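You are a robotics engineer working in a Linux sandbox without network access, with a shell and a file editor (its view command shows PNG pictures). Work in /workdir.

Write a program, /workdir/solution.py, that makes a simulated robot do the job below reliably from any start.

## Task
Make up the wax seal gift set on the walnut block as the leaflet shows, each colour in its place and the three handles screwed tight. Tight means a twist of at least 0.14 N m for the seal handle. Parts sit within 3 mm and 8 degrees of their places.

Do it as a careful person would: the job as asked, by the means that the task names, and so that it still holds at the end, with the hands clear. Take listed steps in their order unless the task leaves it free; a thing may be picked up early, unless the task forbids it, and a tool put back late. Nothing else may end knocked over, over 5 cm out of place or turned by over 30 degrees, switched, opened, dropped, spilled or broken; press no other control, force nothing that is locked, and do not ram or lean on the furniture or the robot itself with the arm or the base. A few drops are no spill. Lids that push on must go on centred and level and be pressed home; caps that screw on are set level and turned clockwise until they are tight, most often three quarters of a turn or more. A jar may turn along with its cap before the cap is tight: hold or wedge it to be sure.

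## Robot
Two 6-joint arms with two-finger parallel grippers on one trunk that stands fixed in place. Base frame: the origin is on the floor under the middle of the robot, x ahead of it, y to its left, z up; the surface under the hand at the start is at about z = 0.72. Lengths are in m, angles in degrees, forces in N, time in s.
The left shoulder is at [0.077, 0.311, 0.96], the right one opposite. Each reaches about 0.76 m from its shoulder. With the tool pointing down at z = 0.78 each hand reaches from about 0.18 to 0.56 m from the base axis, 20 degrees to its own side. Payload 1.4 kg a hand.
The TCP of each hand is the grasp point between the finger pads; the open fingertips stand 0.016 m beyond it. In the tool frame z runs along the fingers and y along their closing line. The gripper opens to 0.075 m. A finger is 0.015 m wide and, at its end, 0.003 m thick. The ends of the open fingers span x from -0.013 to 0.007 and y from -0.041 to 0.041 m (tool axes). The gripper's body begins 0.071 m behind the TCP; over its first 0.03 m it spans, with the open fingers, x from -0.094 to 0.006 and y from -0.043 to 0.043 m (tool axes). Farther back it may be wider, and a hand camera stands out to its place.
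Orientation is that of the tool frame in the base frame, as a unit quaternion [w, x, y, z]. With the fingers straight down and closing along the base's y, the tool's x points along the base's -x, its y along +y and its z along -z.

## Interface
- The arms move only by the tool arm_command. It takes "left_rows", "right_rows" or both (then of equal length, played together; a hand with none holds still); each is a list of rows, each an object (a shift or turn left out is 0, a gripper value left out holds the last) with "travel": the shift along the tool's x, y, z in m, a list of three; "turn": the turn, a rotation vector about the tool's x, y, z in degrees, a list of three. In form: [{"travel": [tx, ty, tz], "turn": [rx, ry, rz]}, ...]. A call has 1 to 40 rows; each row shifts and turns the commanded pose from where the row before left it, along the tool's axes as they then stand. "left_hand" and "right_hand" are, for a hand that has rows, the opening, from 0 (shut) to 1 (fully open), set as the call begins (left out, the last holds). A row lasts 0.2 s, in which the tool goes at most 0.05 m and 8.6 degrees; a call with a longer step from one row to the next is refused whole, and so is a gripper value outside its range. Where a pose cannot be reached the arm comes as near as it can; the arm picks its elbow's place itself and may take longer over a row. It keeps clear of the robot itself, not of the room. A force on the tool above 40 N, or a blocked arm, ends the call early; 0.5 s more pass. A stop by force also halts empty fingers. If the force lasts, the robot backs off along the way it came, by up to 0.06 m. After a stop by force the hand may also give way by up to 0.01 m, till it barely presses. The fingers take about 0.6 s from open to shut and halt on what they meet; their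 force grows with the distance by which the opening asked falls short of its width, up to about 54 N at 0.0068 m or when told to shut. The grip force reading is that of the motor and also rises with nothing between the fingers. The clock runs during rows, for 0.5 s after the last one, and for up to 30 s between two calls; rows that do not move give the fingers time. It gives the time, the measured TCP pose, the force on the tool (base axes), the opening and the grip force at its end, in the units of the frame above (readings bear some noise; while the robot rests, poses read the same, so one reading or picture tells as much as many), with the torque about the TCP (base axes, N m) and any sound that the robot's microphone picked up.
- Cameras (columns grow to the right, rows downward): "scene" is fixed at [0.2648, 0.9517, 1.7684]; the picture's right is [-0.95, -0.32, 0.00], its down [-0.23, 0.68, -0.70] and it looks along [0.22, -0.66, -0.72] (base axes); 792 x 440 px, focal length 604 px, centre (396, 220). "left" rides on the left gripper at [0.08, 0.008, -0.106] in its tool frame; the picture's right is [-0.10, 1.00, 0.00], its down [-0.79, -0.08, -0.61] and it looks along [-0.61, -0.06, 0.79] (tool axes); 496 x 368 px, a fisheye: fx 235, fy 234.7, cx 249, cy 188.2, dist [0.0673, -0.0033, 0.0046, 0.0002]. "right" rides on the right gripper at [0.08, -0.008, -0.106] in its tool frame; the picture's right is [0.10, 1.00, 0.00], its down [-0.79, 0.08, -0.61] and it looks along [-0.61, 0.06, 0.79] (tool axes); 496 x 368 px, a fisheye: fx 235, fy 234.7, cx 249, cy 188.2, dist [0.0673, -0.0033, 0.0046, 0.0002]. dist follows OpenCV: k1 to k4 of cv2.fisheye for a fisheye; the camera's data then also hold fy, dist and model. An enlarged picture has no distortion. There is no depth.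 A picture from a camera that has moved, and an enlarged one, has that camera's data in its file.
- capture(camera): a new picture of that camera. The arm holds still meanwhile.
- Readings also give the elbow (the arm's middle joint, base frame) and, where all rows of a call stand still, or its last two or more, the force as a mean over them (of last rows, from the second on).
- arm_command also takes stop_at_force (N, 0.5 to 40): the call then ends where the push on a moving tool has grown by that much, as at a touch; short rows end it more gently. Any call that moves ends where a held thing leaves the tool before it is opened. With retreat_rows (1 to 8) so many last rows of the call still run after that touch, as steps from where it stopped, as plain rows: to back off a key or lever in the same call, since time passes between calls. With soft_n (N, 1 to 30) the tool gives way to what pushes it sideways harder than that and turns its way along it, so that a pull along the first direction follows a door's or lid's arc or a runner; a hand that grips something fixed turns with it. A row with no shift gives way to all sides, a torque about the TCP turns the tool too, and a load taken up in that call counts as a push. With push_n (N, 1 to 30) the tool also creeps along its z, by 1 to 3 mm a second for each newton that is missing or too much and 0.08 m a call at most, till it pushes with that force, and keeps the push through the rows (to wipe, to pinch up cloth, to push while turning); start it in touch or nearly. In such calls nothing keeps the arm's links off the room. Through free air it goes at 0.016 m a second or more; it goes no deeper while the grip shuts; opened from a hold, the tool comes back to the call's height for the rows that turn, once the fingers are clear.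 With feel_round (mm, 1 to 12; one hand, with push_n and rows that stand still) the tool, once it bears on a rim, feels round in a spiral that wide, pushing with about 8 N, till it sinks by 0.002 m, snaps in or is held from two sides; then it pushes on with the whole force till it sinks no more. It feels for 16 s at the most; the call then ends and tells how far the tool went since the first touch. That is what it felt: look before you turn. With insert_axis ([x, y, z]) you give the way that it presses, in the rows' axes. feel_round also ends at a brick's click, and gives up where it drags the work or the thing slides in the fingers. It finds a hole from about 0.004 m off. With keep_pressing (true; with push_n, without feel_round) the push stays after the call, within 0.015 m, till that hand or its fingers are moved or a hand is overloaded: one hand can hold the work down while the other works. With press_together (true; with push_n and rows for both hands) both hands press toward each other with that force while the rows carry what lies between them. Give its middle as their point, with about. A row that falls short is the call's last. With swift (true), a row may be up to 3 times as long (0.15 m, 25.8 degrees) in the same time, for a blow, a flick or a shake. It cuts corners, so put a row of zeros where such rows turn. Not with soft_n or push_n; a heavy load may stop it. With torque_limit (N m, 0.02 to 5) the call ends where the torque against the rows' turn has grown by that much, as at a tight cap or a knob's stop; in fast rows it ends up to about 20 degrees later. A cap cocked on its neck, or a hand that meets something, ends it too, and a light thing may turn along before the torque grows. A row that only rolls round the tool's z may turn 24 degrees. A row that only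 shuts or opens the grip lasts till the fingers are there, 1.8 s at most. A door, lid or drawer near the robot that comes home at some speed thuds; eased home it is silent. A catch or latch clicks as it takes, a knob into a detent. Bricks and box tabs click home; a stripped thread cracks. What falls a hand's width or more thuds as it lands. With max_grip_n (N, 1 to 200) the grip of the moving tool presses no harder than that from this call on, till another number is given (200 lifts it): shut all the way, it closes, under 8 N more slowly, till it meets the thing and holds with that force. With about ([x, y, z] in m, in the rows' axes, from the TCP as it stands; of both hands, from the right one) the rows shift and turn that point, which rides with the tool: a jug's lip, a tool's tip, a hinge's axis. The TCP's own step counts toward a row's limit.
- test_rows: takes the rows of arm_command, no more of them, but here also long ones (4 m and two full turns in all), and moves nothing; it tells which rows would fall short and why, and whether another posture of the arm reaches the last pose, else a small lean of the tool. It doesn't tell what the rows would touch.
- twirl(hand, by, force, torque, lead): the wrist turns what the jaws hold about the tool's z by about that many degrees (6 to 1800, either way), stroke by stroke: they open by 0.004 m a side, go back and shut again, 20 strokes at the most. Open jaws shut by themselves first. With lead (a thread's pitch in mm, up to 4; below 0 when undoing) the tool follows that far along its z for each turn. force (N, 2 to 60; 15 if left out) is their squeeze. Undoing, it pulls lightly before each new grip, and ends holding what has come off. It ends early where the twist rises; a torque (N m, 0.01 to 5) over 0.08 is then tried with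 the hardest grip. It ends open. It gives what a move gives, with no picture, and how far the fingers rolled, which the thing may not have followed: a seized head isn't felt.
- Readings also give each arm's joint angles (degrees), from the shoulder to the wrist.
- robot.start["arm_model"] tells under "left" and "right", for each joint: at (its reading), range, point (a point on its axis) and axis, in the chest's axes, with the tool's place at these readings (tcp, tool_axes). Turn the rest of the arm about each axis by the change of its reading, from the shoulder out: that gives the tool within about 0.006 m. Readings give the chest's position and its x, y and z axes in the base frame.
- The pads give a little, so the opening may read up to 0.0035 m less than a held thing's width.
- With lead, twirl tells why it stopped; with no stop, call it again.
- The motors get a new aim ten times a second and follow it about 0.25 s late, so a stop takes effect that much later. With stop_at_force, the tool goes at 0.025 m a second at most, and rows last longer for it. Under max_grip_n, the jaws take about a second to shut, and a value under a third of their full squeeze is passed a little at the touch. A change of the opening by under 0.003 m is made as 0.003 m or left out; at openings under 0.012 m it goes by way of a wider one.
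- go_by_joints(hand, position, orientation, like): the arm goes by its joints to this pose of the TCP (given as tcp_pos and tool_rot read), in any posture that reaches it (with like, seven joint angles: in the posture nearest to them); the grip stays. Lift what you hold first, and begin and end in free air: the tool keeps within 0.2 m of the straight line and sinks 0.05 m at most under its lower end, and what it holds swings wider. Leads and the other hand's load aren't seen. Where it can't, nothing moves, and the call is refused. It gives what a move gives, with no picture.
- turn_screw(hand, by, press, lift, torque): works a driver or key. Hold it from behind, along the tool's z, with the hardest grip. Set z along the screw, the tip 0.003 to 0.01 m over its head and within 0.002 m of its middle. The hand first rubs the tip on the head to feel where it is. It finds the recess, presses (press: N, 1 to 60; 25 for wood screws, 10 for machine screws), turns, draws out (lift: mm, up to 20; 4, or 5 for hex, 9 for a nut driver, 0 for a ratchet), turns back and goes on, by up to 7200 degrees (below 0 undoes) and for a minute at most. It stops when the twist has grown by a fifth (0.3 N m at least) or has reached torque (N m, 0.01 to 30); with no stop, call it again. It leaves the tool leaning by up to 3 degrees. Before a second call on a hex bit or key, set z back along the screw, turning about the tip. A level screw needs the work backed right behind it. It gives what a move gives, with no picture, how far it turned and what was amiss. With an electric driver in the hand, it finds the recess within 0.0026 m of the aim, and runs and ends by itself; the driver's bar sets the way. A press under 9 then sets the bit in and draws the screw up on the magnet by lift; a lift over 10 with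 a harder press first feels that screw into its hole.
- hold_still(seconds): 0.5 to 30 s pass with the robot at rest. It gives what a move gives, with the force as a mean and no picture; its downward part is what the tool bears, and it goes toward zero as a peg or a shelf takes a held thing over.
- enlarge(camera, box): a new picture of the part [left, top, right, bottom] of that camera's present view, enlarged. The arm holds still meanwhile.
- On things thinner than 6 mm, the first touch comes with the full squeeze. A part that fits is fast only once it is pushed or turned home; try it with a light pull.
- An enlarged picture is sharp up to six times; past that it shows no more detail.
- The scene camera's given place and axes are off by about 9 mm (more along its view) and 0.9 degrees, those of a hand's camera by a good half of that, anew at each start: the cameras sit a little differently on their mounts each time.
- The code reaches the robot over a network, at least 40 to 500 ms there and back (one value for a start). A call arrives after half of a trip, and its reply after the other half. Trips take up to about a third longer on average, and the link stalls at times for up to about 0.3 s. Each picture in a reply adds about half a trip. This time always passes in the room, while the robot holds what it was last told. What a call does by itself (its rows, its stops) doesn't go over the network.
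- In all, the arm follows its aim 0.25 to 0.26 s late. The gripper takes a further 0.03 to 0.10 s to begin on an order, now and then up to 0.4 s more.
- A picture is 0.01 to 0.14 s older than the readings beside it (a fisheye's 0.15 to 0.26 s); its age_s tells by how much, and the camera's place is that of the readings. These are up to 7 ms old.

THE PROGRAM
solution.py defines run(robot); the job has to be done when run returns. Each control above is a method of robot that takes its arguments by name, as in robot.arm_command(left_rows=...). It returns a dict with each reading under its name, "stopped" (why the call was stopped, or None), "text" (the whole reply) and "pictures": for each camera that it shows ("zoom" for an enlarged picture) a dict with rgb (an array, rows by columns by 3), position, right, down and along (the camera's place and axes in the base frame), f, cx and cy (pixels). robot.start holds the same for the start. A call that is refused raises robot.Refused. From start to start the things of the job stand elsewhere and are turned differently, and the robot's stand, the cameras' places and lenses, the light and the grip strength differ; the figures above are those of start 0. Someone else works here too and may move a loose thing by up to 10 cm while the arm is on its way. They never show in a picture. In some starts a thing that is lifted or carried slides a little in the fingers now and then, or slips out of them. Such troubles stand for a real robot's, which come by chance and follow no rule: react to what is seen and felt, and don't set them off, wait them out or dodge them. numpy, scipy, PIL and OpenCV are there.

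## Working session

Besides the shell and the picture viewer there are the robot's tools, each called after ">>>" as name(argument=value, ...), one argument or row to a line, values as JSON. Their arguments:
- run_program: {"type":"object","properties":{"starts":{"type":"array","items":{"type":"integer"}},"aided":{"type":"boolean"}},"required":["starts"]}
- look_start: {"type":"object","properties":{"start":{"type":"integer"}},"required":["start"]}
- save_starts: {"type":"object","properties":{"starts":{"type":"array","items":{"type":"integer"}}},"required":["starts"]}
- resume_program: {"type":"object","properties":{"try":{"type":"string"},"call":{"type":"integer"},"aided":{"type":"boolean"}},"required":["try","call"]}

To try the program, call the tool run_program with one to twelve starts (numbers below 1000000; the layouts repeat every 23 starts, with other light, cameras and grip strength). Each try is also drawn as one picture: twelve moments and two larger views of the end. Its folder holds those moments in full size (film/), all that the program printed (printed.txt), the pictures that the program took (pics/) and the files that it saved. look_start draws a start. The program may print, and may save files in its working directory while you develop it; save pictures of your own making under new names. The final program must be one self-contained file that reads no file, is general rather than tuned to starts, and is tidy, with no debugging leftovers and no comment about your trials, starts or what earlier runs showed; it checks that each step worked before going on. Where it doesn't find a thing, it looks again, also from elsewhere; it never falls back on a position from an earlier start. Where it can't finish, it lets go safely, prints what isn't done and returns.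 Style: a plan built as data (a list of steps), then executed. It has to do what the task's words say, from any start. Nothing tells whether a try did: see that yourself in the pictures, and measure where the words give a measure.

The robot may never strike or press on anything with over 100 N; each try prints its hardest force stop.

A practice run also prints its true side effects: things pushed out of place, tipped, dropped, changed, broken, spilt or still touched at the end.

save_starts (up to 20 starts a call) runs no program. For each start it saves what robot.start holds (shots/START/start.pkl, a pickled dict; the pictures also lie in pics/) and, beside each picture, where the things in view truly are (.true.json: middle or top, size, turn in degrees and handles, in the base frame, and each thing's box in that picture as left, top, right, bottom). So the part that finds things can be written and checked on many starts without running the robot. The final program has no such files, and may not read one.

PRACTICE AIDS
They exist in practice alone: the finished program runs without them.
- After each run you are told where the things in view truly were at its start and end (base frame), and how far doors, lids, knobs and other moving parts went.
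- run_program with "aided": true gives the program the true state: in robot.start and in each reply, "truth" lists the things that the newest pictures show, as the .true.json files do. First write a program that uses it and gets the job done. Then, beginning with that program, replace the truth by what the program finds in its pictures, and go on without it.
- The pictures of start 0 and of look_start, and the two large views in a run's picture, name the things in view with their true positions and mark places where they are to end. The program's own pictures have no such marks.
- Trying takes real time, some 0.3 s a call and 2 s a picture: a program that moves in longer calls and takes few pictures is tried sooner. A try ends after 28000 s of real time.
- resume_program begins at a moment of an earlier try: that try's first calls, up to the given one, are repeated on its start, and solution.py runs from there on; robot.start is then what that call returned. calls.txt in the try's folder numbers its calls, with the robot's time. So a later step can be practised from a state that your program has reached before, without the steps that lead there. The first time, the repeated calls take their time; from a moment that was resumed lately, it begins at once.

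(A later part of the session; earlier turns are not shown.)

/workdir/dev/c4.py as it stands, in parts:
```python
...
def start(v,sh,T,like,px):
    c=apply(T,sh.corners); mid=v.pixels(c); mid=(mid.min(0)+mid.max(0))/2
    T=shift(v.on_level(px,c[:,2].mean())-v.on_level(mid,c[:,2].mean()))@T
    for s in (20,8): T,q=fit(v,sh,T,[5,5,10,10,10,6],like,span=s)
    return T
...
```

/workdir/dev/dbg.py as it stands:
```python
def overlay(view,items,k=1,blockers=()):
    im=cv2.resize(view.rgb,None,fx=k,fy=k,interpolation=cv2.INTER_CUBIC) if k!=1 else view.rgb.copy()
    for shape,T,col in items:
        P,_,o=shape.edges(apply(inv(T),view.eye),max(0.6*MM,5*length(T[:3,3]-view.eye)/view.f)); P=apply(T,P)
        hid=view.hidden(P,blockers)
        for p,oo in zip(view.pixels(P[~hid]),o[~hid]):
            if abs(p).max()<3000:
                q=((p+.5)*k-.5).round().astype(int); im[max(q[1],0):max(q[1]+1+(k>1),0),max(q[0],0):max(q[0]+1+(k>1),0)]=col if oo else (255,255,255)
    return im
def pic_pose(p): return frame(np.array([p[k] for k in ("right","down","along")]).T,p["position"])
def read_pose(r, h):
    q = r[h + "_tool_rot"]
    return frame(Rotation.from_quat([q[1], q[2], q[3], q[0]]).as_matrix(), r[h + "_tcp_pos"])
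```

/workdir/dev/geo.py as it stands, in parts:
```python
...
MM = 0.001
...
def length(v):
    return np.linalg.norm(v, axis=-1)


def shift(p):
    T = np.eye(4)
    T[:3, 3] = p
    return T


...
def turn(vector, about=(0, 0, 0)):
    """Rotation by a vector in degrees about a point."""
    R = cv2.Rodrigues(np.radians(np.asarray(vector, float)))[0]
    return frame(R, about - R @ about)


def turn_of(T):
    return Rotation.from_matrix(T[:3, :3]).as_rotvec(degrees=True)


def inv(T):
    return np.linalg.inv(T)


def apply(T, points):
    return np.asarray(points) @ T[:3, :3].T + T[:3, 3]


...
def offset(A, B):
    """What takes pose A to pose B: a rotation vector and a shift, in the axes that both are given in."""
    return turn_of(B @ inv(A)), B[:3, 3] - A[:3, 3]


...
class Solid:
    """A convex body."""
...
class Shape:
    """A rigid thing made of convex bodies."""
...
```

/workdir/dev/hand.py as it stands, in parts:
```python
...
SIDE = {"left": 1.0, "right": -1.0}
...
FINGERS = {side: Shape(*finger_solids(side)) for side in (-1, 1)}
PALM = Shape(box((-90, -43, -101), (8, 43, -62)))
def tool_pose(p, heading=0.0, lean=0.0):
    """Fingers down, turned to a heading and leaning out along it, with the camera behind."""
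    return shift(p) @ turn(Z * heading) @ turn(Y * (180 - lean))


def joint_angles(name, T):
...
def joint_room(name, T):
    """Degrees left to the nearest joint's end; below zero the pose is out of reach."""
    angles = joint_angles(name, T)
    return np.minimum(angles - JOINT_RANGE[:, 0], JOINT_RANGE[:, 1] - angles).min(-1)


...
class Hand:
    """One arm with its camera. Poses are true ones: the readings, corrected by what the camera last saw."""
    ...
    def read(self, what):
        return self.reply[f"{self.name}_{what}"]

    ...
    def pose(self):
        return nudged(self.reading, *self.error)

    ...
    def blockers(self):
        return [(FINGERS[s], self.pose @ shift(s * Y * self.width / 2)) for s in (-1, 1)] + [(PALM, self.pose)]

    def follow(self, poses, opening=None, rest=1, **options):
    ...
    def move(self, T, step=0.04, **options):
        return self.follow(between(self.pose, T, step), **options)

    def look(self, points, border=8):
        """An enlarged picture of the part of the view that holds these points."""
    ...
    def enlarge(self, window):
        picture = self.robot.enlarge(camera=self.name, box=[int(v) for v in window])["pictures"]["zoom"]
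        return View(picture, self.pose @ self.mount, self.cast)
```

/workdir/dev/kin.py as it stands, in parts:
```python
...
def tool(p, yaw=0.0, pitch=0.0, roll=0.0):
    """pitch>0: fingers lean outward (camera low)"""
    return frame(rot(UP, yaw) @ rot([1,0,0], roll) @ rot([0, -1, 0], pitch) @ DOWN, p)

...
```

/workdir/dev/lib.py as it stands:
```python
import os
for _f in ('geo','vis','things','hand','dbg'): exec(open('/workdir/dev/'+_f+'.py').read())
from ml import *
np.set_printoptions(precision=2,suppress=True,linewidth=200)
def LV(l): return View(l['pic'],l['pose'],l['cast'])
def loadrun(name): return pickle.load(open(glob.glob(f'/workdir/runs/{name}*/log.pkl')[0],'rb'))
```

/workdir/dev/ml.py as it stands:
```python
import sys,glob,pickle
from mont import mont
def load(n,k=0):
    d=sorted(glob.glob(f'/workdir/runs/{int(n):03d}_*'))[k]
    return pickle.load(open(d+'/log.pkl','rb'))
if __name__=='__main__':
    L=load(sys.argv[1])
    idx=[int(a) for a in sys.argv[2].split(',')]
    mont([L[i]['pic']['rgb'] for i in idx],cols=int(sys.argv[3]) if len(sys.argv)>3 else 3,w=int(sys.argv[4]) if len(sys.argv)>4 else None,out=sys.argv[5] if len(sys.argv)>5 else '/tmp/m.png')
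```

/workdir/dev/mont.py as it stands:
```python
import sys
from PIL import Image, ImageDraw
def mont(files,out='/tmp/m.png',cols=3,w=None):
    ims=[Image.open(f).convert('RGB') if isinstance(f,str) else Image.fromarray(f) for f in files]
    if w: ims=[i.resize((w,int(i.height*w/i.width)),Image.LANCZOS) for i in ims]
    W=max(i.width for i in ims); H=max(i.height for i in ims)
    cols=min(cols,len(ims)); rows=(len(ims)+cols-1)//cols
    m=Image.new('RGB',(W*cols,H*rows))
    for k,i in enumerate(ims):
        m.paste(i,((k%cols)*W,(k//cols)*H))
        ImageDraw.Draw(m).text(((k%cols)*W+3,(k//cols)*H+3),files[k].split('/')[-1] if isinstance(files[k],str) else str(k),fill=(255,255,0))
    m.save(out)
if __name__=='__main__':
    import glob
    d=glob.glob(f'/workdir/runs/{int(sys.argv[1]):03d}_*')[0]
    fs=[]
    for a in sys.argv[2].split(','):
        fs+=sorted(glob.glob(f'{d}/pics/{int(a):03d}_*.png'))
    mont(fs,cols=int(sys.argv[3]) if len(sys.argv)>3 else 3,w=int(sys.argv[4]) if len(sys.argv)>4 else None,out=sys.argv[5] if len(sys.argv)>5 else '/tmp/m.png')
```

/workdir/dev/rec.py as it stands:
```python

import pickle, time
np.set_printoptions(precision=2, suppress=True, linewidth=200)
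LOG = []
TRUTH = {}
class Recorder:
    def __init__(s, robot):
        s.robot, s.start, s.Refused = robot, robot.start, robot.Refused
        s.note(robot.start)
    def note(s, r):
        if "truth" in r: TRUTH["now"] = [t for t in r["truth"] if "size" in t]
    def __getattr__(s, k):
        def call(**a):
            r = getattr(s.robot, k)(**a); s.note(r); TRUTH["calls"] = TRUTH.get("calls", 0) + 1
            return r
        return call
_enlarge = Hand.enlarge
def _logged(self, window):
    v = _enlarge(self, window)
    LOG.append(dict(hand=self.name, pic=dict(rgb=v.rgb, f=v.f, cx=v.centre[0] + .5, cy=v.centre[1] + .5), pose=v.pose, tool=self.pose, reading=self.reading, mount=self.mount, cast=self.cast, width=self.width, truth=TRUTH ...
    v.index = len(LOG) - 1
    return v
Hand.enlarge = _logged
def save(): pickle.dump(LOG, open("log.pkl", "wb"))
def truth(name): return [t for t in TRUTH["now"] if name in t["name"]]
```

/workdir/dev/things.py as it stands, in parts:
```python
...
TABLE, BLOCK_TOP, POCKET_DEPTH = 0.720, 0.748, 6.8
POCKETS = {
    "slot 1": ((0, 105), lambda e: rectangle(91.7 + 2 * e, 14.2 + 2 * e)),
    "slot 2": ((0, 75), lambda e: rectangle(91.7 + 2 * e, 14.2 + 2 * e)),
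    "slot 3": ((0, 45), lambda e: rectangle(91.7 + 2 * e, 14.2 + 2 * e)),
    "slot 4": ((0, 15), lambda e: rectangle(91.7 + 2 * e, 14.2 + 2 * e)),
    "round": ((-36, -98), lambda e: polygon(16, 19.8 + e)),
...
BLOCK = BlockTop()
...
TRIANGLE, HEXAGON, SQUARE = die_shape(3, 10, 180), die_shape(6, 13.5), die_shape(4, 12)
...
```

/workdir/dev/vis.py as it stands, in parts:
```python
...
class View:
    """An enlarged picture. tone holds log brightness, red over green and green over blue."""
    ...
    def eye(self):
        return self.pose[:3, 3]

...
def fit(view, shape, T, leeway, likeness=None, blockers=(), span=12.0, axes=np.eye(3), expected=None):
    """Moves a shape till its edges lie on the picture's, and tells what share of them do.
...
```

View /tmp/m.png

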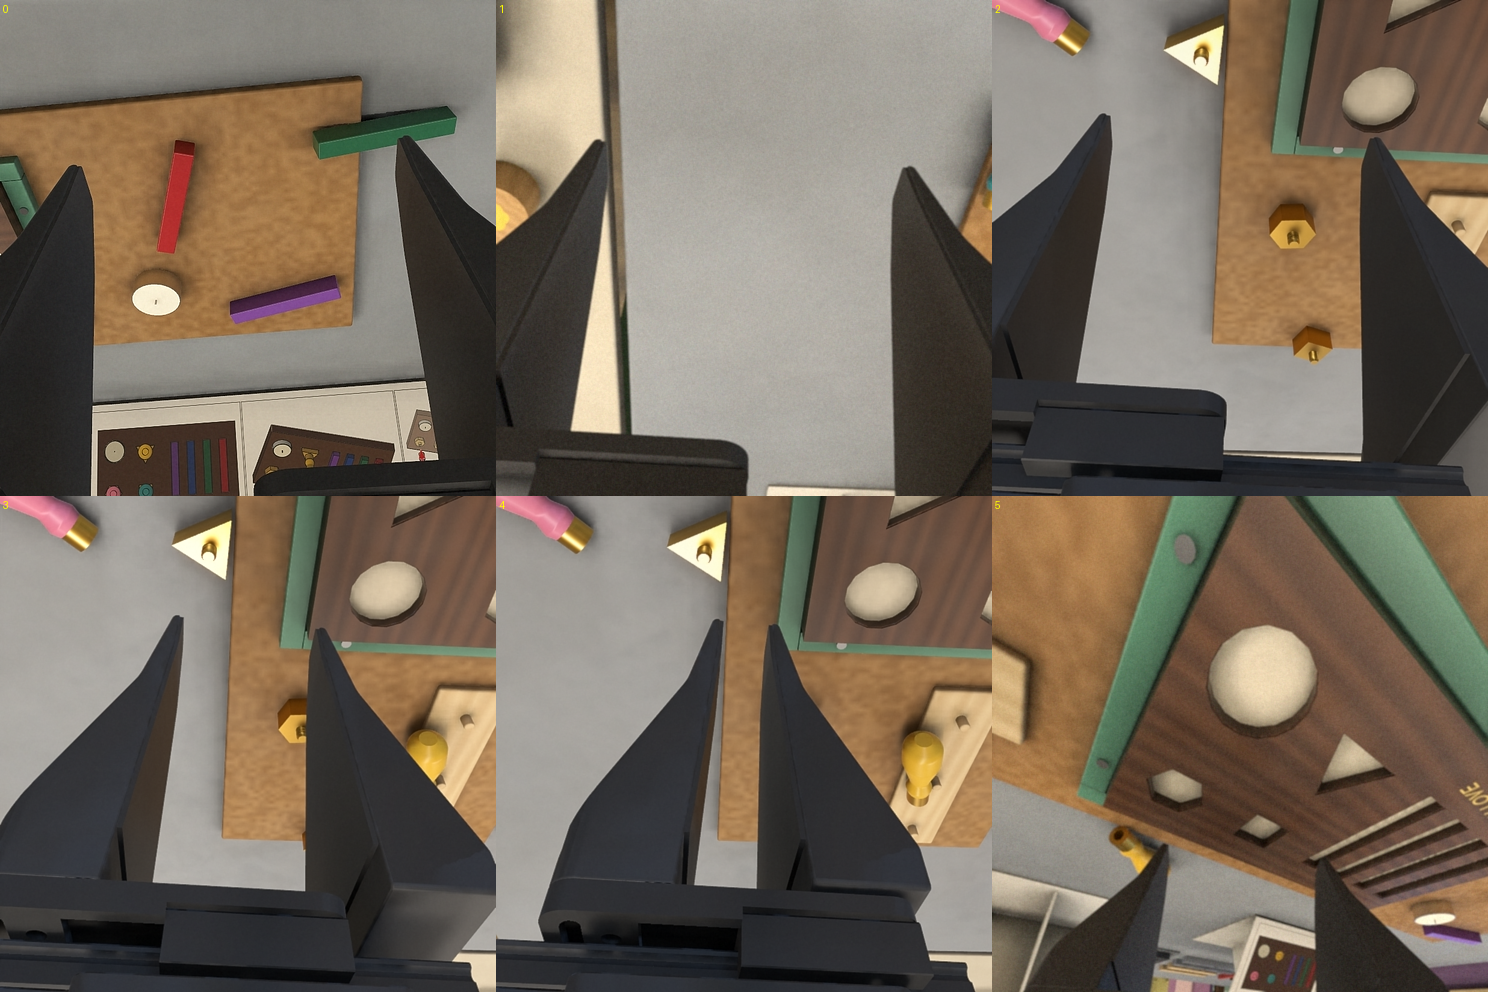

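>>> save_starts(
  starts=[23,25,27,28,29,30,32,33,34,46,47,48,49,50,51,52,53,54,55,56],
)

```text
shots/23: start.pkl, pics/000_scene.true.json, pics/000_right.true.json, pics/000_left.true.json
shots/25: start.pkl, pics/000_scene.true.json, pics/000_right.true.json, pics/000_left.true.json
shots/27: start.pkl, pics/000_scene.true.json, pics/000_right.true.json, pics/000_left.true.json
shots/28: start.pkl, pics/000_scene.true.json, pics/000_right.true.json, pics/000_left.true.json
shots/29: start.pkl, pics/000_scene.true.json, pics/000_right.true.json, pics/000_left.true.json
shots/30: start.pkl, pics/000_scene.true.json, pics/000_right.true.json, pics/000_left.true.json
shots/32: start.pkl, pics/000_scene.true.json, pics/000_right.true.json, pics/000_left.true.json
shots/33: start.pkl, pics/000_scene.true.json, pics/000_right.true.json, pics/000_left.true.json
shots/34: start.pkl, pics/000_scene.true.json, pics/000_right.true.json, pics/000_left.true.json
shots/46: start.pkl, pics/000_scene.true.json, pics/000_right.true.json, pics/000_left.true.json
shots/47: start.pkl, pics/000_scene.true.json, pics/000_right.true.json, pics/000_left.true.json
shots/48: start.pkl, pics/000_scene.true.json, pics/000_right.true.json, pics/000_left.true.json
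shots/49: start.pkl, pics/000_scene.true.json, pics/000_right.true.json, pics/000_left.true.json
shots/50: start.pkl, pics/000_scene.true.json, pics/000_right.true.json, pics/000_left.true.json
shots/51: start.pkl, pics/000_scene.true.json, pics/000_right.true.json, pics/000_left.true.json
shots/52: start.pkl, pics/000_scene.true.json, pics/000_right.true.json, pics/000_left.true.json
shots/53: start.pkl, pics/000_scene.true.json, pics/000_right.true.json, pics/000_left.true.json
shots/54: start.pkl, pics/000_scene.true.json, pics/000_right.true.json, pics/000_left.true.json
shots/55: start.pkl, pics/000_scene.true.json, pics/000_right.true.json, pics/000_left.true.json
shots/56: start.pkl, pics/000_scene.true.json, pics/000_right.true.json, pics/000_left.true.json
```

```bash
cd /workdir/dev; cat > c7.py <<'E'
from lib import *
def flat(p,f=500,n=496,aim=(0,0)):
    K=np.array([[p['f'],0,p['cx']-.5],[0,p.get('fy',p['f']),p['cy']-.5],[0,0,1]])
    P=np.array([[f,0,n/2-.5],[0,f,n/2-.5],[0,0,1]])
    m=cv2.fisheye.initUndistortRectifyMap(K,np.array(p['dist']),np.eye(3),P,(n,n),cv2.CV_32FC1)
    return dict(rgb=cv2.remap(p['rgb'],*m,cv2.INTER_CUBIC),f=f,cx=n/2,cy=n/2)
def pair(w,k=slice(0,2)):
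    return Shape(*[Solid(s.corners+side*Y*w/2) for side in (-1,1) for s in FINGERS[side].solids[k]])
def pairfit(v,tool,w):
    like=np.clip((np.percentile(v.tone[...,0],85)-0.35-v.tone[...,0])/0.4,0,1)
    sh=pair(w); best=[]
    for d in ((0,0,0),(5,0,0),(-5,0,0),(0,5,0),(0,-5,0)):
        best.append(fit(v,sh,tool@shift(np.array(d)*MM),[.5,.5,.5,6,6,6],like,[(PALM,tool)],span=14,axes=tool[:3,:3],expected=tool))
    T,q=max(best,key=lambda b:b[1])
    return T,sh,q
if __name__=='__main__':
  R={'left':[],'right':[]}; out=[]
  for d in sorted(glob.glob('/workdir/shots/*')):
    s=pickle.load(open(d+'/start.pkl','rb'))
    for h in R:
        p=s['pictures'][h]; v=View(flat(p),pic_pose(p)); tool=read_pose(s,h)
        T,sh,q=pairfit(v,tool,0.075); E=inv(tool)@T
        R[h].append(np.r_[E[:3,3]*1000,turn_of(E),q])
        if len(out)<6: out.append(overlay(v,[(sh,T,(0,255,0))],1))
  for h in R:
    a=np.array(R[h]); print(h,len(a),'mean',a.mean(0),'sd',a.std(0),'min q',a[:,6].min())
  print(np.array(R['left'])[:12])
  mont(out)
E
python3 c7.py
```

```text
left 32 mean [ 2.94 -0.62 -2.56  0.03 -0.64  0.16  0.4 ] sd [4.15 3.   4.65 0.54 0.34 0.37 0.02] min q 0.3577897937554302
right 32 mean [ 1.49 -1.18 -1.32 -0.02 -0.7  -0.2   0.41] sd [3.43 3.27 3.18 0.36 0.37 0.4  0.04] min q 0.2580222057243503
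[[  1.52   1.45   4.88   0.62  -0.75  -0.14   0.39]
 [  2.54   1.51   2.26  -0.7   -0.51   0.18   0.4 ]
 [  7.82   0.28  -1.9    0.95  -0.57   0.12   0.38]
 [ -3.27  -5.53   1.21   0.51  -0.84   0.14   0.43]
 [  5.45  -3.73  -5.92   0.11  -0.88   0.01   0.38]
 [  6.64  -2.39  -8.54   0.52  -0.27   0.1    0.41]
 [  8.42  -2.13 -13.26  -0.71  -0.03  -0.03   0.42]
 [ -3.91  -0.82   3.4    0.4   -0.65   0.32   0.42]
 [  4.6   -0.21   0.45   0.51  -0.69  -0.38   0.41]
 [ -4.2    2.22   4.86   0.41  -1.1    0.39   0.44]
 [  2.78  -0.84  -5.87   0.09  -0.67   0.17   0.39]
 [ -4.37  -1.55   7.61  -0.82  -0.52   0.58   0.42]]
```

View /tmp/m.png

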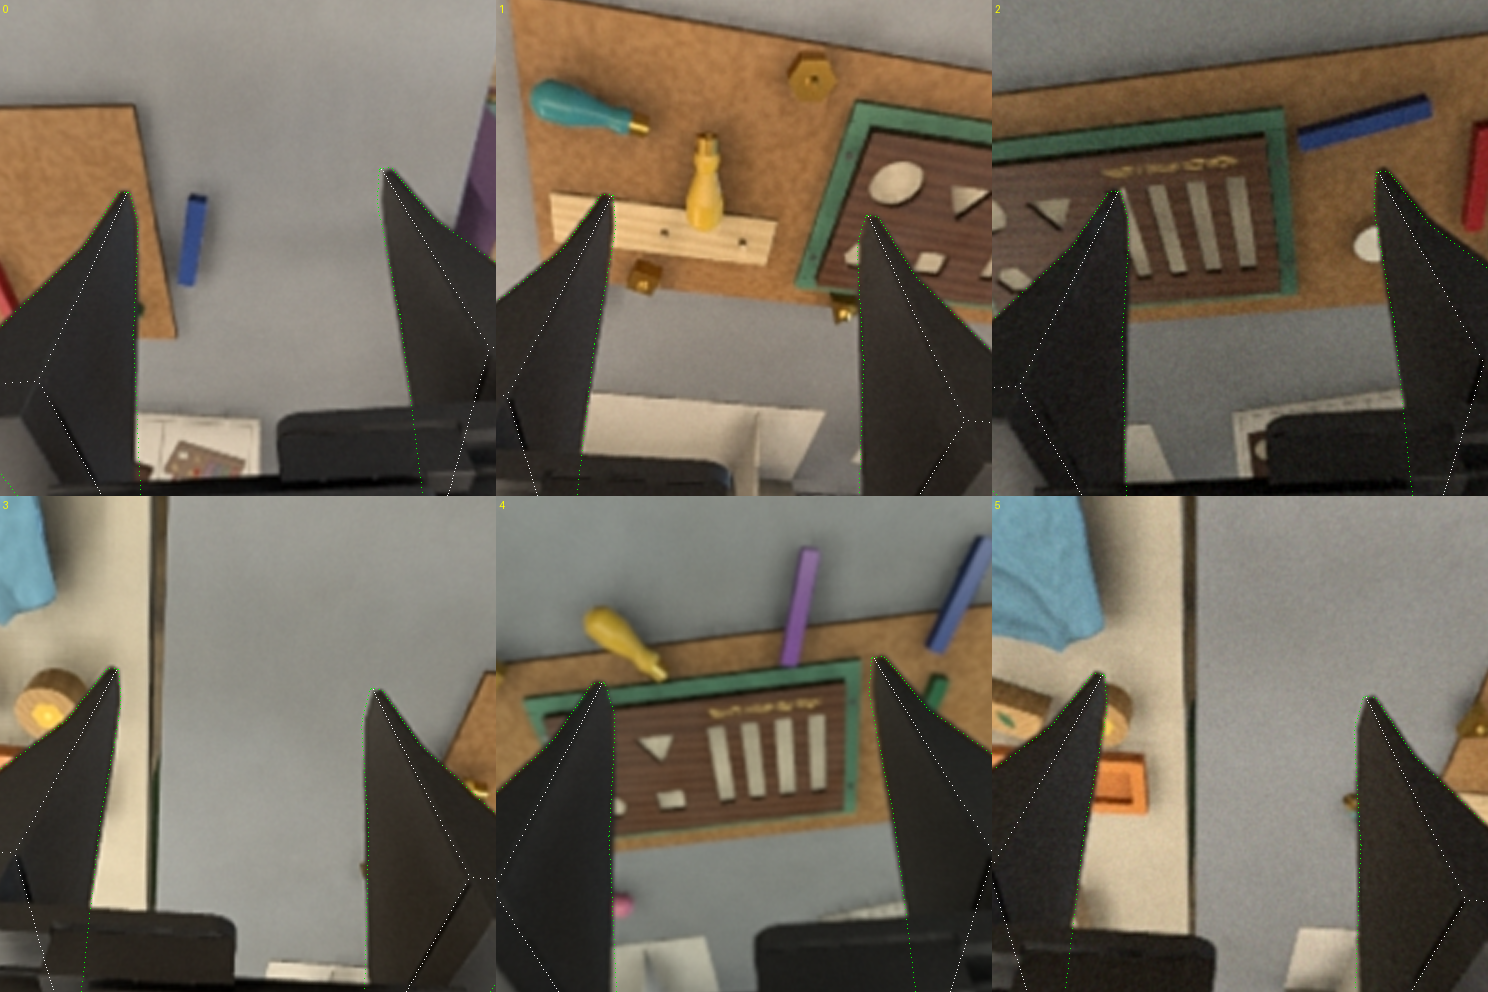

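```bash
cd /workdir/dev; cat > c8.py <<'E'
from lib import *
# heading range for screwing strokes and die placing leans
for x0,y0 in ((.515,.025),(.565,.025),(.565,-.075),(.565,.125),(.515,-.075),(.565,.075)):
  for name,(mx,my) in (('tri',(-32,-40)),('sq',(36,-40)),('hex',(36,-100))):
    p=np.array([x0+mx*MM,y0+my*MM,0.815]); s=f'{x0} {y0} {name}: '
    for h in SIDE:
        a=np.degrees(np.arctan2(p[1]-.3*SIDE[h],p[0]-.06)); d=np.hypot(p[1]-.3*SIDE[h],p[0]-.06)
        s+=f' | {h[0]} d={d:.3f}'
        for L in (40,55,70):
            H=np.arange(-100,101,5); r=np.array([joint_room(h,tool_pose(p,a+k,L)) for k in H]); ok=H[r>15]
            s+=f' L{L}:{ok.max() if len(ok) else None}'
    print(s)
p=np.array([.55,-.3,.815])
for k in (-60,-30,0,30,60): print(k,joint_angles('right',tool_pose(p,k,55)))
E
python3 c8.py
python3 - <<'E'
import re
s=open('/workdir/dev/rec.py').read()
s=s.replace('''        if "truth" in r: TRUTH["now"] = [t for t in r["truth"] if "size" in t]''','''        if "truth" in r:
            new = [t for t in r["truth"] if "size" in t]
            TRUTH["now"] = new
            old = TRUTH.get("all", [])
            TRUTH["all"] = new + [o for o in old if not any(n["name"] == o["name"] and length(np.subtract(n["centre"], o["centre"])) < 0.012 for n in new)]''')
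s+='''def known(name): return [t for t in TRUTH["all"] if name in t["name"]]
'''
open('/workdir/dev/rec.py','w').write(s)
E
```

```text
0.515 0.025 tri:  | l d=0.527 L40:80 L55:75 L70:75 | r d=0.510 L40:80 L55:80 L70:75
0.515 0.025 sq:  | l d=0.583 L40:55 L55:65 L70:65 | r d=0.568 L40:65 L55:70 L70:70
0.515 0.025 hex:  | l d=0.618 L40:35 L55:55 L70:60 | r d=0.540 L40:75 L55:75 L70:75
0.565 0.025 tri:  | l d=0.568 L40:65 L55:70 L70:70 | r d=0.552 L40:70 L55:70 L70:70
0.565 0.025 sq:  | l d=0.626 L40:30 L55:50 L70:60 | r d=0.611 L40:40 L55:55 L70:65
0.565 0.025 hex:  | l d=0.658 L40:None L55:40 L70:50 | r d=0.586 L40:55 L55:65 L70:65
0.565 -0.075 tri:  | l d=0.629 L40:30 L55:50 L70:60 | r d=0.508 L40:85 L55:80 L70:75
0.565 -0.075 sq:  | l d=0.682 L40:None L55:25 L70:45 | r d=0.572 L40:60 L55:65 L70:70
0.565 -0.075 hex:  | l d=0.720 L40:None L55:None L70:25 | r d=0.555 L40:70 L55:70 L70:70
0.565 0.125 tri:  | l d=0.520 L40:80 L55:80 L70:75 | r d=0.610 L40:40 L55:55 L70:65
0.565 0.125 sq:  | l d=0.582 L40:55 L55:65 L70:70 | r d=0.664 L40:None L55:35 L70:50
0.565 0.125 hex:  | l d=0.607 L40:45 L55:60 L70:65 | r d=0.631 L40:25 L55:50 L70:60
0.515 -0.075 tri:  | l d=0.593 L40:50 L55:60 L70:65 | r d=0.462 L40:90 L55:80 L70:75
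0.515 -0.075 sq:  | l d=0.643 L40:10 L55:45 L70:55 | r d=0.525 L40:80 L55:75 L70:75
0.515 -0.075 hex:  | l d=0.683 L40:None L55:25 L70:45 | r d=0.507 L40:85 L55:80 L70:75
0.565 0.075 tri:  | l d=0.542 L40:75 L55:75 L70:75 | r d=0.580 L40:60 L55:65 L70:70
0.565 0.075 sq:  | l d=0.602 L40:45 L55:60 L70:65 | r d=0.636 L40:20 L55:50 L70:55
0.565 0.075 hex:  | l d=0.631 L40:25 L55:50 L70:60 | r d=0.607 L40:45 L55:60 L70:65
-60 [ 12.47  43.92  92.41  20.4  -51.36  61.16]
-30 [  8.02  34.22 115.95 -18.54 -30.3   24.15]
0 [  0.    31.77 122.82 -29.59   0.     0.  ]
30 [ -8.02  34.22 115.95 -18.54  30.3  -24.15]
60 [-12.47  43.92  92.41  20.4   51.36 -61.16]
```

```bash
cd /workdir/dev; cat > xl.py <<'E'

# experiment helpers
def pairshape(w): return Shape(*[Solid(s.corners+side*Y*w/2) for side in (-1,1) for s in FINGERS[side].solids])
def calibrate(h):
    v=h.enlarge([149,130,349,330]); tool=h.pose
    like=np.clip((np.percentile(v.tone[...,0],85)-0.35-v.tone[...,0])/0.4,0,1)
    sh=pairshape(h.width)
    T,q=max((fit(v,sh,tool@shift(np.array(d)*MM),[.4,.4,.4,6,6,6],like,[(PALM,tool)],span=14,axes=tool[:3,:3],expected=tool) for d in ((0,0,0),(5,0,0),(-5,0,0),(0,5,0),(0,-5,0))),key=lambda b:b[1])
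    E=inv(tool)@T; print('cal',h.name,E[:3,3]*1000,turn_of(E),round(q,2))
    h.mount=inv(T)@v.pose
BOX=np.array([[x,y,0] for x in (-.075,.075) for y in (-.13,.13)])
def pale(v): return np.clip((v.tone[...,0]-np.percentile(v.tone[...,0],25)-0.15)/0.5,0,1)
def relocate(h,B,v=None,wide=False,others=()):
    if v is None: v=h.look(apply(B,BOX))
    tool=h.pose; bl=h.blockers()+list(others); like=pale(v)
    starts=[np.zeros(3)]+([s*3*a for a in (X,Y,Z) for s in (-1,1)]+[3*(s*X+t*Y) for s in (-1,1) for t in (-1,1)] if wide else [])
    T,q=max((fit(v,BLOCK,turn(d,tool[:3,3])@B,[3,3,3,8,8,8] if wide else [1,1,1,4,4,4],like,bl,span=16 if wide else 12) for d in starts),key=lambda b:b[1])
    new=B@inv(T)@tool; r,p=offset(tool,new)
    if q>0.4:
        h.error=offset(h.reading,new); v.pose=new@h.mount
    print('  block q %.2f'%q,'change',r,p*1000,'error',h.error[0],h.error[1]*1000)
    return v
def reach(h,T,tol=0.8*MM,tries=3,step=0.04,**o):
    for i in range(tries):
        st=h.move(T,step,**o); r,p=offset(h.pose,T)
        if st or (length(p)<tol and length(r)<0.7): break
    if st: print('STOP',st)
def state(h,tag=''):
    print(tag,'t',h.reply['time_s'],'w %.1f'%(h.width*1000),'g',h.read('finger_force'),'F',h.read('contact_force'),'M',h.read('wrist_torque'),h.reply['stopped'] or '')
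def hue_like(v,colour,tol=0.45):
    return np.exp(-0.5*(length(v.tone[...,1:]-np.float32(colour))/tol)**2).astype(np.float32)
def around(shape,T,m=0.008):
    c=apply(T,shape.corners); return np.concatenate([c+m*d for d in (X,-X,Y,-Y,Z,-Z)])
def heading_to(h,p): return np.degrees(np.arctan2(p[1]-.3*SIDE[h.name],p[0]-.06))
def show(tag,T): print(tag,T[:3,3]*1000,'rot',turn_of(T))
def snap(v,items,name):
    from PIL import Image
    Image.fromarray(overlay(v,items)).save(name+'.png')
E
cat > e5.py <<'E'

def run(robot):
    try: trial(Recorder(robot))
    finally: save()
def trial(robot):
    h=Hand(robot,"right"); calibrate(h)
    c=known('walnut')[0]['centre']; B=shift([c[0],c[1],BLOCK_TOP])
    h.move(tool_pose([c[0]-.08,c[1]-.08,.88],20,15)); relocate(h,B,wide=True)
    t=known('square seal')[0]; P=shift([*t['centre'][:2],t['foot_top_z'][0]])@turn(Z*t['yaw'])
    goal=B@shift(np.r_[POCKETS['square'][0],-POCKET_DEPTH]*MM)
    def grasp(P,head,lean): return tool_pose(apply(P,[0,0,.021]),head,lean)@shift([-.0015,0,-.013])
    # heading that leaves a square turn for the pocket
    hp,hg=heading_to(h,P[:3,3]),heading_to(h,goal[:3,3])
    d=(t['yaw']-(hp-hg)+45)%90-45; hp+=d/2; print('heading',hp,'d',d)
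    G=grasp(P,hp,30); print('room',joint_room('right',G))
    h.move(G@shift(-Z*.05),opening=.03)
    for back in (.018,0):
        v=h.look(around(SQUARE,P,.012)); P,q=fit(v,SQUARE,P,[1,1,5,6,6,4],None,h.blockers(),span=30)
        show('die q %.2f'%q,P); snap(v,[(SQUARE,P,(0,255,0))],'a%d'%v.index)
        G=grasp(P,hp,30); reach(h,G@shift(-Z*back))
    state(h,'at grasp'); print(offset(h.pose,G))
    h.follow([],opening=0,rest=3); state(h,'shut')
    held=inv(h.pose)@P
    h.move(shift(Z*.04)@h.pose); state(h,'lifted')
    v=h.look(around(SQUARE,h.pose@held)); T,q=fit(v,SQUARE,h.pose@held,[4,4,4,3,3,3],None,h.blockers(),span=20); snap(v,[(SQUARE,T,(0,255,0))],'a%d'%v.index)
    print('in hand q %.2f'%q,[x*k for x,k in zip(offset(h.pose@held,T),(1,1000))]); held=inv(h.pose)@T
    goal=max((goal@turn(Z*90*k) for k in range(4)),key=lambda g:joint_room('right',g@inv(held)))
    print('room',joint_room('right',goal@inv(held)))
    h.move(shift(Z*.045)@goal@inv(held))
    def report(tag):
        v=relocate(h,B,others=[(SQUARE,h.pose@held)])
        v=h.look(np.r_[around(SQUARE,h.pose@held),around(SQUARE,goal)]); T,q=fit(v,SQUARE,h.pose@held,[2,2,2,1.5,1.5,1.5],None,h.blockers(),span=12)
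        snap(v,[(SQUARE,T,(0,255,0)),(BLOCK,B,(255,0,0))],'a%d'%v.index)
        t=truth('square seal'); 
        print(tag,'q %.2f'%q,'seen',(apply(T,[0,0,.0125])-apply(goal,[0,0,.0125]))*1000,offset(goal,T)[0],'true',[((x['centre']-apply(goal,[0,0,.0125]))*1000,x['yaw'],x['tilt']) for x in t])
        return inv(h.pose)@T
    for z in (.02,.011):
        held=report('z'); reach(h,shift(Z*z)@goal@inv(held))
    held=report('hover'); reach(h,shift(Z*.010)@goal@inv(held)); held=report('hover2')
    h.move(goal@inv(held),step=.003); state(h,'down'); print(offset(h.pose,goal@inv(held))[1]*1000)
    held=report('down')
    h.follow([],opening=.025,rest=3); held=report('open')
    h.move(h.pose@shift(-Z*.05))
    h.move(shift(Z*.05)@h.pose,opening=.05)
    v=h.look(around(SQUARE,goal)); print(truth('square seal'))
E
./mk.sh geo.py vis.py things.py hand.py rec.py dbg.py xl.py e5.py
```

```text
(no output)
```

>>> run_program(
  starts=[0],
  aided=true,
)

```text
start 0: the program ran to its end; ended at 43 s after 41 calls; force stops 0; side effects: none; picture: runs/010_start0/film.png
truly, at the start (base frame, m): square seal die middle [0.613, -0.254, 0.741], turned 72.0 degrees; hexagonal seal die middle [0.413, -0.155, 0.741], turned 159.0 degrees; triangular seal die middle [0.627, -0.07, 0.741], turned -99.0 degrees; sealing wax stick middle [0.577, 0.241, 0.736], turned 92.0 degrees; sealing wax stick middle [0.608, 0.33, 0.736], turned 32.0 degrees; sealing wax stick middle [0.516, 0.423, 0.726], turned -143.0 degrees; sealing wax stick middle [0.456, 0.225, 0.736], turned -112.0 degrees; tea light middle [0.399, 0.154, 0.737], turned -70.0 degrees; seal handle middle [0.459, -0.295, 0.741], turned -10.0 degrees; seal handle middle [0.646, -0.311,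 0.736], turned 4.0 degrees; seal handle middle [0.503, -0.213, 0.743], turned -177.0 degrees; walnut gift block middle [0.515, 0.025, 0.738], turned -90.0 degrees; seal set kit board middle [0.515, 0.025, 0.732], turned -90.0 degrees
truly, at the end (base frame, m): square seal die middle [0.551, -0.016, 0.759], turned 103.0 degrees; hexagonal seal die middle [0.413, -0.155, 0.741], turned 159.0 degrees; triangular seal die middle [0.627, -0.07, 0.741], turned -99.0 degrees; sealing wax stick middle [0.577, 0.241, 0.736], turned 92.0 degrees; sealing wax stick middle [0.608, 0.33, 0.736], turned 32.0 degrees; sealing wax stick middle [0.516, 0.423, 0.726], turned -143.0 degrees; sealing wax stick middle [0.456, 0.225, 0.736], turned -112.0 degrees; tea light middle [0.399, 0.154, 0.737], turned -70.0 degrees; seal handle middle [0.459, -0.295, 0.741], turned -10.0 degrees; seal handle middle [0.646, -0.311, 0.736], turned 17.0 degrees; seal handle middle [0.498, -0.2, 0.741], turned 104.0 degrees; walnut gift block middle [0.515, 0.025, 0.738], turned -90.0 degrees; seal set kit board middle [0.515, 0.025, 0.732], turned -90.0 degrees; seal set leaflet middle [0.858, 0.26, 0.853], turned -92.0 degrees
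cal right [-3.75 -0.58  0.15] [ 0.29 -0.21 -0.13] 0.46
  block q 0.76 change [ 0.75 -3.2   3.92] [-3.24  3.98  2.38] error [ 0.75 -3.2   3.92] [-3.24  3.98  2.38]
heading 8.444003230232507 d 7.3778723693704364
room 56.950453388457774
die q 0.91 [ 614.07 -244.35  725.49] rot [ 1.8  -1.48 72.77]
die q 0.90 [ 614.43 -247.29  725.78] rot [ 1.75 -1.44 72.58]
at grasp t 14.4 w 29.7 g 0.1 F [2.9, 0.6, -0.4] M [-0.04, 0.03, -0.03] 
(array([0.05, 0.1 , 0.17]), array([-0.,  0.,  0.]))
shut t 16.0 w 23.0 g 53.4 F [-3.3, -1.0, -0.2] M [-0.02, -0.01, -0.03] 
lifted t 17.3 w 23.0 g 54.5 F [1.3, 0.8, -3.7] M [0.0, -0.04, -0.03] 
in hand q 0.20 [array([0.9 , 5.83, 7.78]), array([ 3.82,  1.37, -0.3 ])]
room 61.408991313211786
  block q 0.68 change [-1.45  0.28 -0.33] [-1.24 -1.62  2.33] error [-0.7  -2.87  3.63] [-4.48  2.36  4.71]
z q 0.27 seen [-0.73  1.34 51.02] [-0.97  0.55  0.75] true [(array([-4. , -1. , 52.3]), 111.0, 7)]
  block q 0.58 change [-0.18  0.05 -0.04] [-0.03 -0.12  0.34] error [-0.88 -2.81  3.59] [-4.5   2.24  5.05]
z q 0.29 seen [ 1.47  0.3  19.63] [ 0.16 -0.51  0.44] true [(array([-1. , -1. , 21.3]), 110.0, 7)]
  block q 0.61 change [ 0.01  0.04 -0.11] [ 0.33 -0.63 -0.98] error [-0.87 -2.77  3.48] [-4.18  1.6   4.07]
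hover q 0.25 seen [-1.8  -1.49  6.16] [ 0.12 -1.58  1.49] true [(array([-5. , -3. ,  8.3]), 110.0, 6)]
  block q 0.59 change [0.13 0.15 0.17] [-0.53  1.1   0.69] error [-0.72 -2.62  3.65] [-4.71  2.71  4.77]
hover2 q 0.26 seen [-0.56  0.3  10.93] [-1.26  0.19  2.43] true [(array([-3. , -1. , 12.3]), 109.0, 5)]
down t 35.8 w 23.0 g 54.0 F [-0.9, -1.1, 6.3] M [0.03, 0.04, 0.05] 
[-2.05 -1.8  -4.15]
  block q 0.61 change [-0.   -0.31  0.04] [0.32 0.38 1.35] error [-0.73 -2.93  3.69] [-4.39  3.08  6.11]
down q 0.29 seen [3.23 2.19 5.37] [-0.48 -3.84  3.21] true [(array([0. , 1. , 7.3]), 106.0, 2)]
  block q 0.60 change [0.13 0.1  0.01] [ 0.03 -0.71 -1.12] error [-0.6  -2.84  3.7 ] [-4.36  2.37  5.  ]
open q 0.41 seen [1.55 0.57 3.78] [ 2.16 -6.95  7.06] true [(array([-1. ,  0. ,  6.3]), 103.0, 5)]
[{'name': 'square seal die', 'centre': [0.551, -0.016, 0.759], 'size': [0.024, 0.024, 0.025], 'yaw': 103.0, 'tilt': 18, 'foot_top_z': [0.742, 0.775]}]
```

```bash
cd /workdir/runs/010_start0; ls; python3 -c "
import sys; sys.path.insert(0,'/workdir/dev')
from mont import mont
import glob
f=sorted(glob.glob('a*.png'),key=lambda s:int(s[1:-4])); mont(f[:6])"
```

```text
a10.png
a12.png
a14.png
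a16.png
a2.png
a3.png
a4.png
a6.png
a8.png
calls.txt
film
film.png
log.pkl
pics
printed.txt
solution.py
```

View /tmp/m.png

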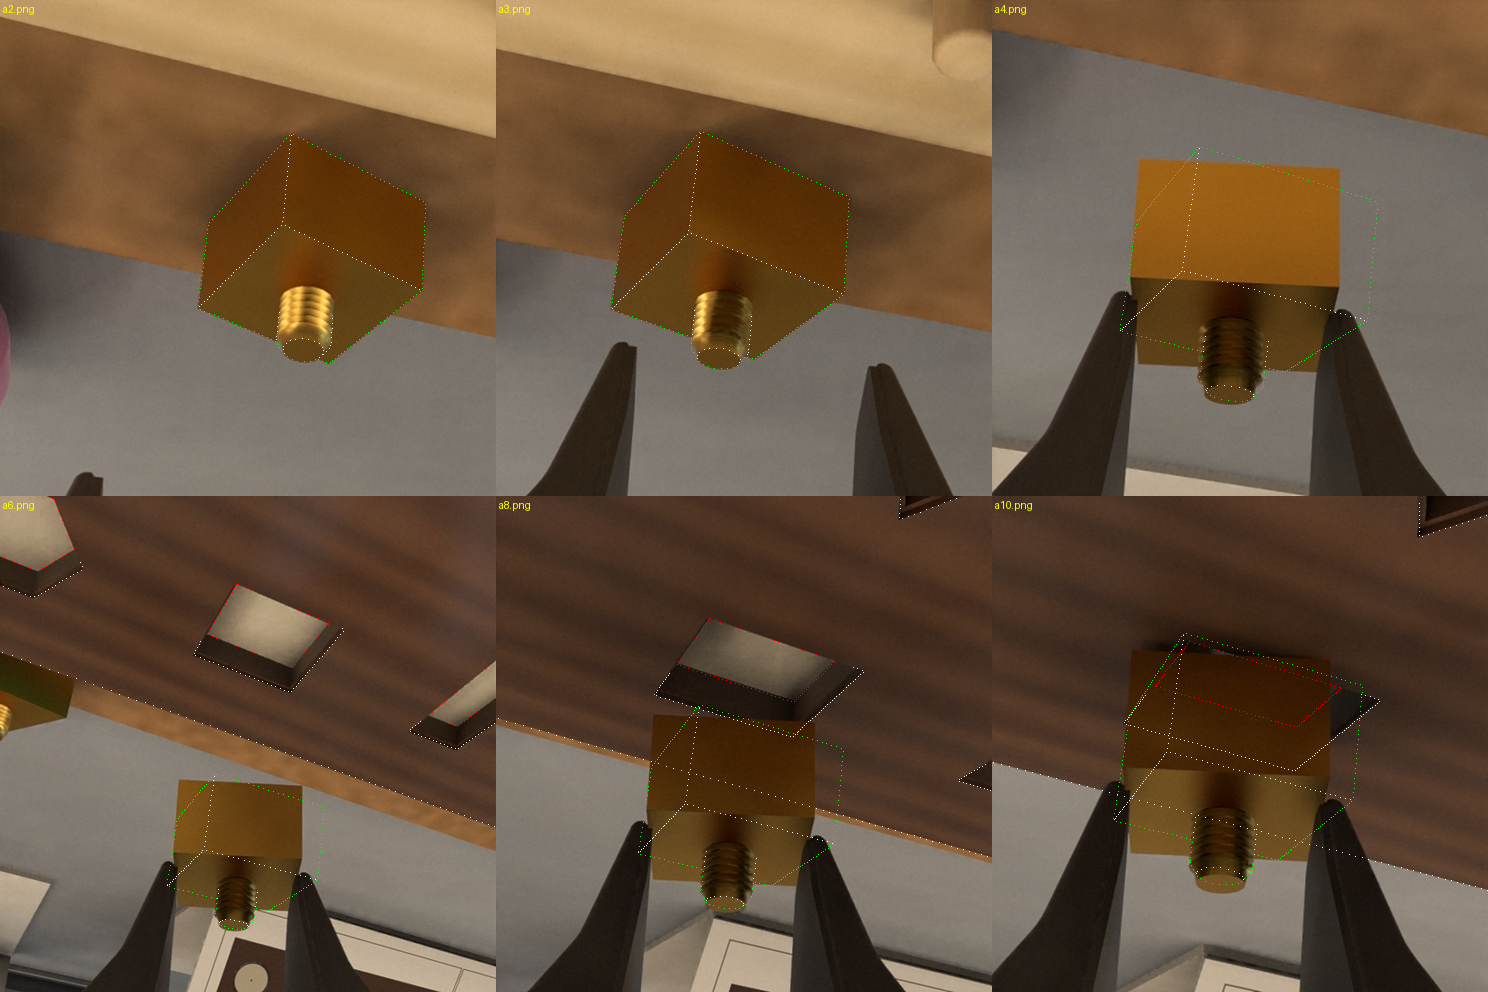

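```bash
cd /workdir/dev; cat > e6.py <<'E'

def run(robot):
    try: trial(Recorder(robot))
    finally: save()
def trial(robot):
    for n in SIDE:
        h=Hand(robot,n)
        h.move(tool_pose([.27,.36*SIDE[n],.80],0,0)); calibrate(h)
        for w in (.075,.045,.015,0):
            h.follow([],opening=w,rest=5); state(h)
            for s in (-1,1):
                if w>.02 or s==1: h.look(apply(h.pose,[[0,s*w/2*(w>.02),.005]]))
E
./mk.sh geo.py vis.py things.py hand.py rec.py dbg.py xl.py e6.py
```

```text
(no output)
```

>>> run_program(
  starts=[0,1],
  aided=true,
)

```text
start 0: the program ran to its end; ended at 25 s after 24 calls; force stops 0; side effects: none; picture: runs/011_start0/film.png
truly, at the start (base frame, m): square seal die middle [0.613, -0.254, 0.741], turned 72.0 degrees; hexagonal seal die middle [0.413, -0.155, 0.741], turned 159.0 degrees; triangular seal die middle [0.627, -0.07, 0.741], turned -99.0 degrees; sealing wax stick middle [0.577, 0.241, 0.736], turned 92.0 degrees; sealing wax stick middle [0.608, 0.33, 0.736], turned 32.0 degrees; sealing wax stick middle [0.516, 0.423, 0.726], turned -143.0 degrees; sealing wax stick middle [0.456, 0.225, 0.736], turned -112.0 degrees; tea light middle [0.399, 0.154, 0.737], turned -70.0 degrees; seal handle middle [0.459, -0.295, 0.741], turned -10.0 degrees; seal handle middle [0.646, -0.311, 0.736], turned 4.0 degrees; seal handle middle [0.503, -0.213, 0.743], turned -177.0 degrees; walnut gift block middle [0.515, 0.025, 0.738], turned -90.0 degrees; seal set kit board middle [0.515, 0.025, 0.732], turned -90.0 degrees
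truly, at the end (base frame, m): square seal die middle [0.613, -0.254, 0.741], turned 72.0 degrees; hexagonal seal die middle [0.413, -0.155, 0.741], turned 159.0 degrees; triangular seal die middle [0.627, -0.07, 0.741], turned -99.0 degrees; sealing wax stick middle [0.577, 0.241, 0.736], turned 92.0 degrees; sealing wax stick middle [0.608, 0.33, 0.736], turned 32.0 degrees; sealing wax stick middle [0.516, 0.423, 0.726], turned -143.0 degrees; sealing wax stick middle [0.456, 0.225, 0.736], turned -112.0 degrees; tea light middle [0.399, 0.154, 0.737], turned -70.0 degrees; seal handle middle [0.459, -0.295, 0.741], turned -10.0 degrees; seal handle middle [0.646, -0.311, 0.736], turned 4.0 degrees; seal handle middle [0.503, -0.213, 0.743], turned -177.0 degrees; round stamp middle [0.46, -0.67, 0.736], turned -90.0 degrees; folded blue t-shirt middle [0.29, -0.747, 0.751], turned -89.0 degrees; folded blue t-shirt middle [0.294, -0.754, 0.73], turned -91.0 degrees; walnut gift block middle [0.515, 0.025, 0.738], turned -90.0 degrees; seal set kit board middle [0.515, 0.025, 0.732], turned -90.0 degrees
cal left [1.55 2.04 5.52] [ 0.28 -0.32  0.39] 0.51
 t 4.4 w 75.0 g 0.0 F [-0.1, 0.6, -0.2] M [-0.01, 0.02, -0.01] 
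 t 7.1 w 45.1 g 0.0 F [-0.3, -0.2, 1.1] M [0.02, 0.03, -0.05] 
 t 9.8 w 15.1 g 0.1 F [-1.2, -0.3, 0.2] M [0.01, 0.01, 0.0] 
 t 12.1 w 0.0 g 41.6 F [-0.4, 0.8, 0.0] M [-0.01, -0.04, -0.01] 
cal right [-3.69 -0.26 -0.18] [-0.06 -0.19  0.03] 0.48
 t 17.2 w 75.0 g 0.0 F [-0.3, -0.1, 1.1] M [0.01, 0.03, -0.01] 
 t 19.9 w 45.1 g 0.0 F [0.9, 0.3, 0.6] M [-0.02, 0.0, -0.02] 
 t 22.6 w 15.1 g 0.1 F [-1.1, 0.1, 1.0] M [-0.01, 0.03, -0.03] 
 t 25.0 w 0.0 g 41.4 F [2.2, -1.6, -1.1] M [-0.02, 0.06, 0.01]

start 1: the program ran to its end; ended at 23 s after 24 calls; force stops 0; side effects: none; picture: runs/011_start1/film.png
truly, at the start (base frame, m): square seal die middle [0.631, -0.363, 0.732], turned 136.0 degrees; hexagonal seal die middle [0.61, -0.279, 0.741], turned 50.0 degrees; triangular seal die middle [0.489, -0.151, 0.741], turned 179.0 degrees; sealing wax stick middle [0.498, 0.31, 0.736], turned -87.0 degrees; sealing wax stick middle [0.562, 0.378, 0.736], turned -173.0 degrees; sealing wax stick middle [0.442, 0.223, 0.736], turned -170.0 degrees; sealing wax stick middle [0.378, 0.399, 0.727], turned -4.0 degrees; tea light middle [0.546, 0.237, 0.737], turned 45.0 degrees; seal handle middle [0.389, -0.137, 0.738], turned 148.0 degrees; seal handle middle [0.377, -0.281, 0.734], turned -155.0 degrees; seal handle middle [0.499, -0.348, 0.738], turned -130.0 degrees; folded blue t-shirt middle [0.29, -0.747, 0.751], turned -89.0 degrees; round stamp middle [0.46, -0.67, 0.736], turned -90.0 degrees; walnut gift block middle [0.515, 0.025, 0.738], turned -90.0 degrees; seal set kit board middle [0.515, 0.025, 0.732], turned -90.0 degrees; folded blue t-shirt middle [0.294, -0.754, 0.73], turned -91.0 degrees
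truly, at the end (base frame, m): square seal die middle [0.631, -0.363, 0.732], turned 136.0 degrees; hexagonal seal die middle [0.61, -0.279, 0.741], turned 50.0 degrees; triangular seal die middle [0.489, -0.151, 0.741], turned 179.0 degrees; sealing wax stick middle [0.498, 0.31, 0.736], turned -87.0 degrees; sealing wax stick middle [0.562, 0.378, 0.736], turned -173.0 degrees; sealing wax stick middle [0.442, 0.223, 0.736], turned -170.0 degrees; sealing wax stick middle [0.378, 0.399, 0.727], turned -4.0 degrees; tea light middle [0.546, 0.237, 0.737], turned 45.0 degrees; seal handle middle [0.389, -0.137, 0.738], turned 148.0 degrees; seal handle middle [0.377, -0.281, 0.734], turned -155.0 degrees; seal handle middle [0.499, -0.348, 0.738], turned -130.0 degrees; round stamp middle [0.46, -0.67, 0.736], turned -90.0 degrees; folded blue t-shirt middle [0.29, -0.747, 0.751], turned -89.0 degrees; folded blue t-shirt middle [0.294, -0.754, 0.73], turned -91.0 degrees; walnut gift block middle [0.515, 0.025, 0.738], turned -90.0 degrees; seal set kit board middle [0.515, 0.025, 0.732], turned -90.0 degrees
cal left [2.83 1.97 3.49] [ 0.04 -0.26  0.39] 0.47
 t 4.3 w 74.9 g 0.0 F [-0.6, 0.8, 0.9] M [0.02, 0.0, 0.03] 
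 t 7.0 w 45.0 g 0.0 F [1.5, 0.2, -0.4] M [0.05, 0.04, 0.02] 
 t 9.5 w 15.1 g 0.0 F [-1.5, -0.2, 0.6] M [0.04, 0.0, -0.04] 
 t 11.6 w 0.0 g 41.0 F [-0.6, -0.7, -0.4] M [0.0, 0.04, 0.0] 
cal right [ 1.04 -0.3   3.85] [-0.2  -0.47  0.13] 0.5
 t 16.1 w 74.9 g 0.0 F [0.7, -0.6, -0.2] M [-0.01, 0.0, 0.01] 
 t 18.4 w 45.0 g 0.1 F [0.0, 0.1, -0.4] M [0.02, 0.01, -0.01] 
 t 20.8 w 15.1 g 0.0 F [-1.4, 1.0, 0.5] M [0.05, 0.0, -0.02] 
 t 22.9 w 0.0 g 41.2 F [0.2, 0.0, 0.5] M [-0.01, -0.01, 0.02]
```

```bash
cd /workdir/dev; cat > c9.py <<'E'
from lib import *
out=[]
for nm in ('011_start0',):
  L=loadrun(nm)
  for l in L[8:14]:
    v=LV(l); tool=l['tool']
    out.append(overlay(v,[(FINGERS[s],tool@shift(s*Y*l['width']/2),(0,255,0)) for s in (-1,1)]))
    print(l['width'],v.f)
mont(out)
E
python3 c9.py
```

```text
0.075 1336.5
0.075 1359.4
0.0451 1395.2
0.0451 1403.4
0.0151 1430.8
0.0 1430.8
```

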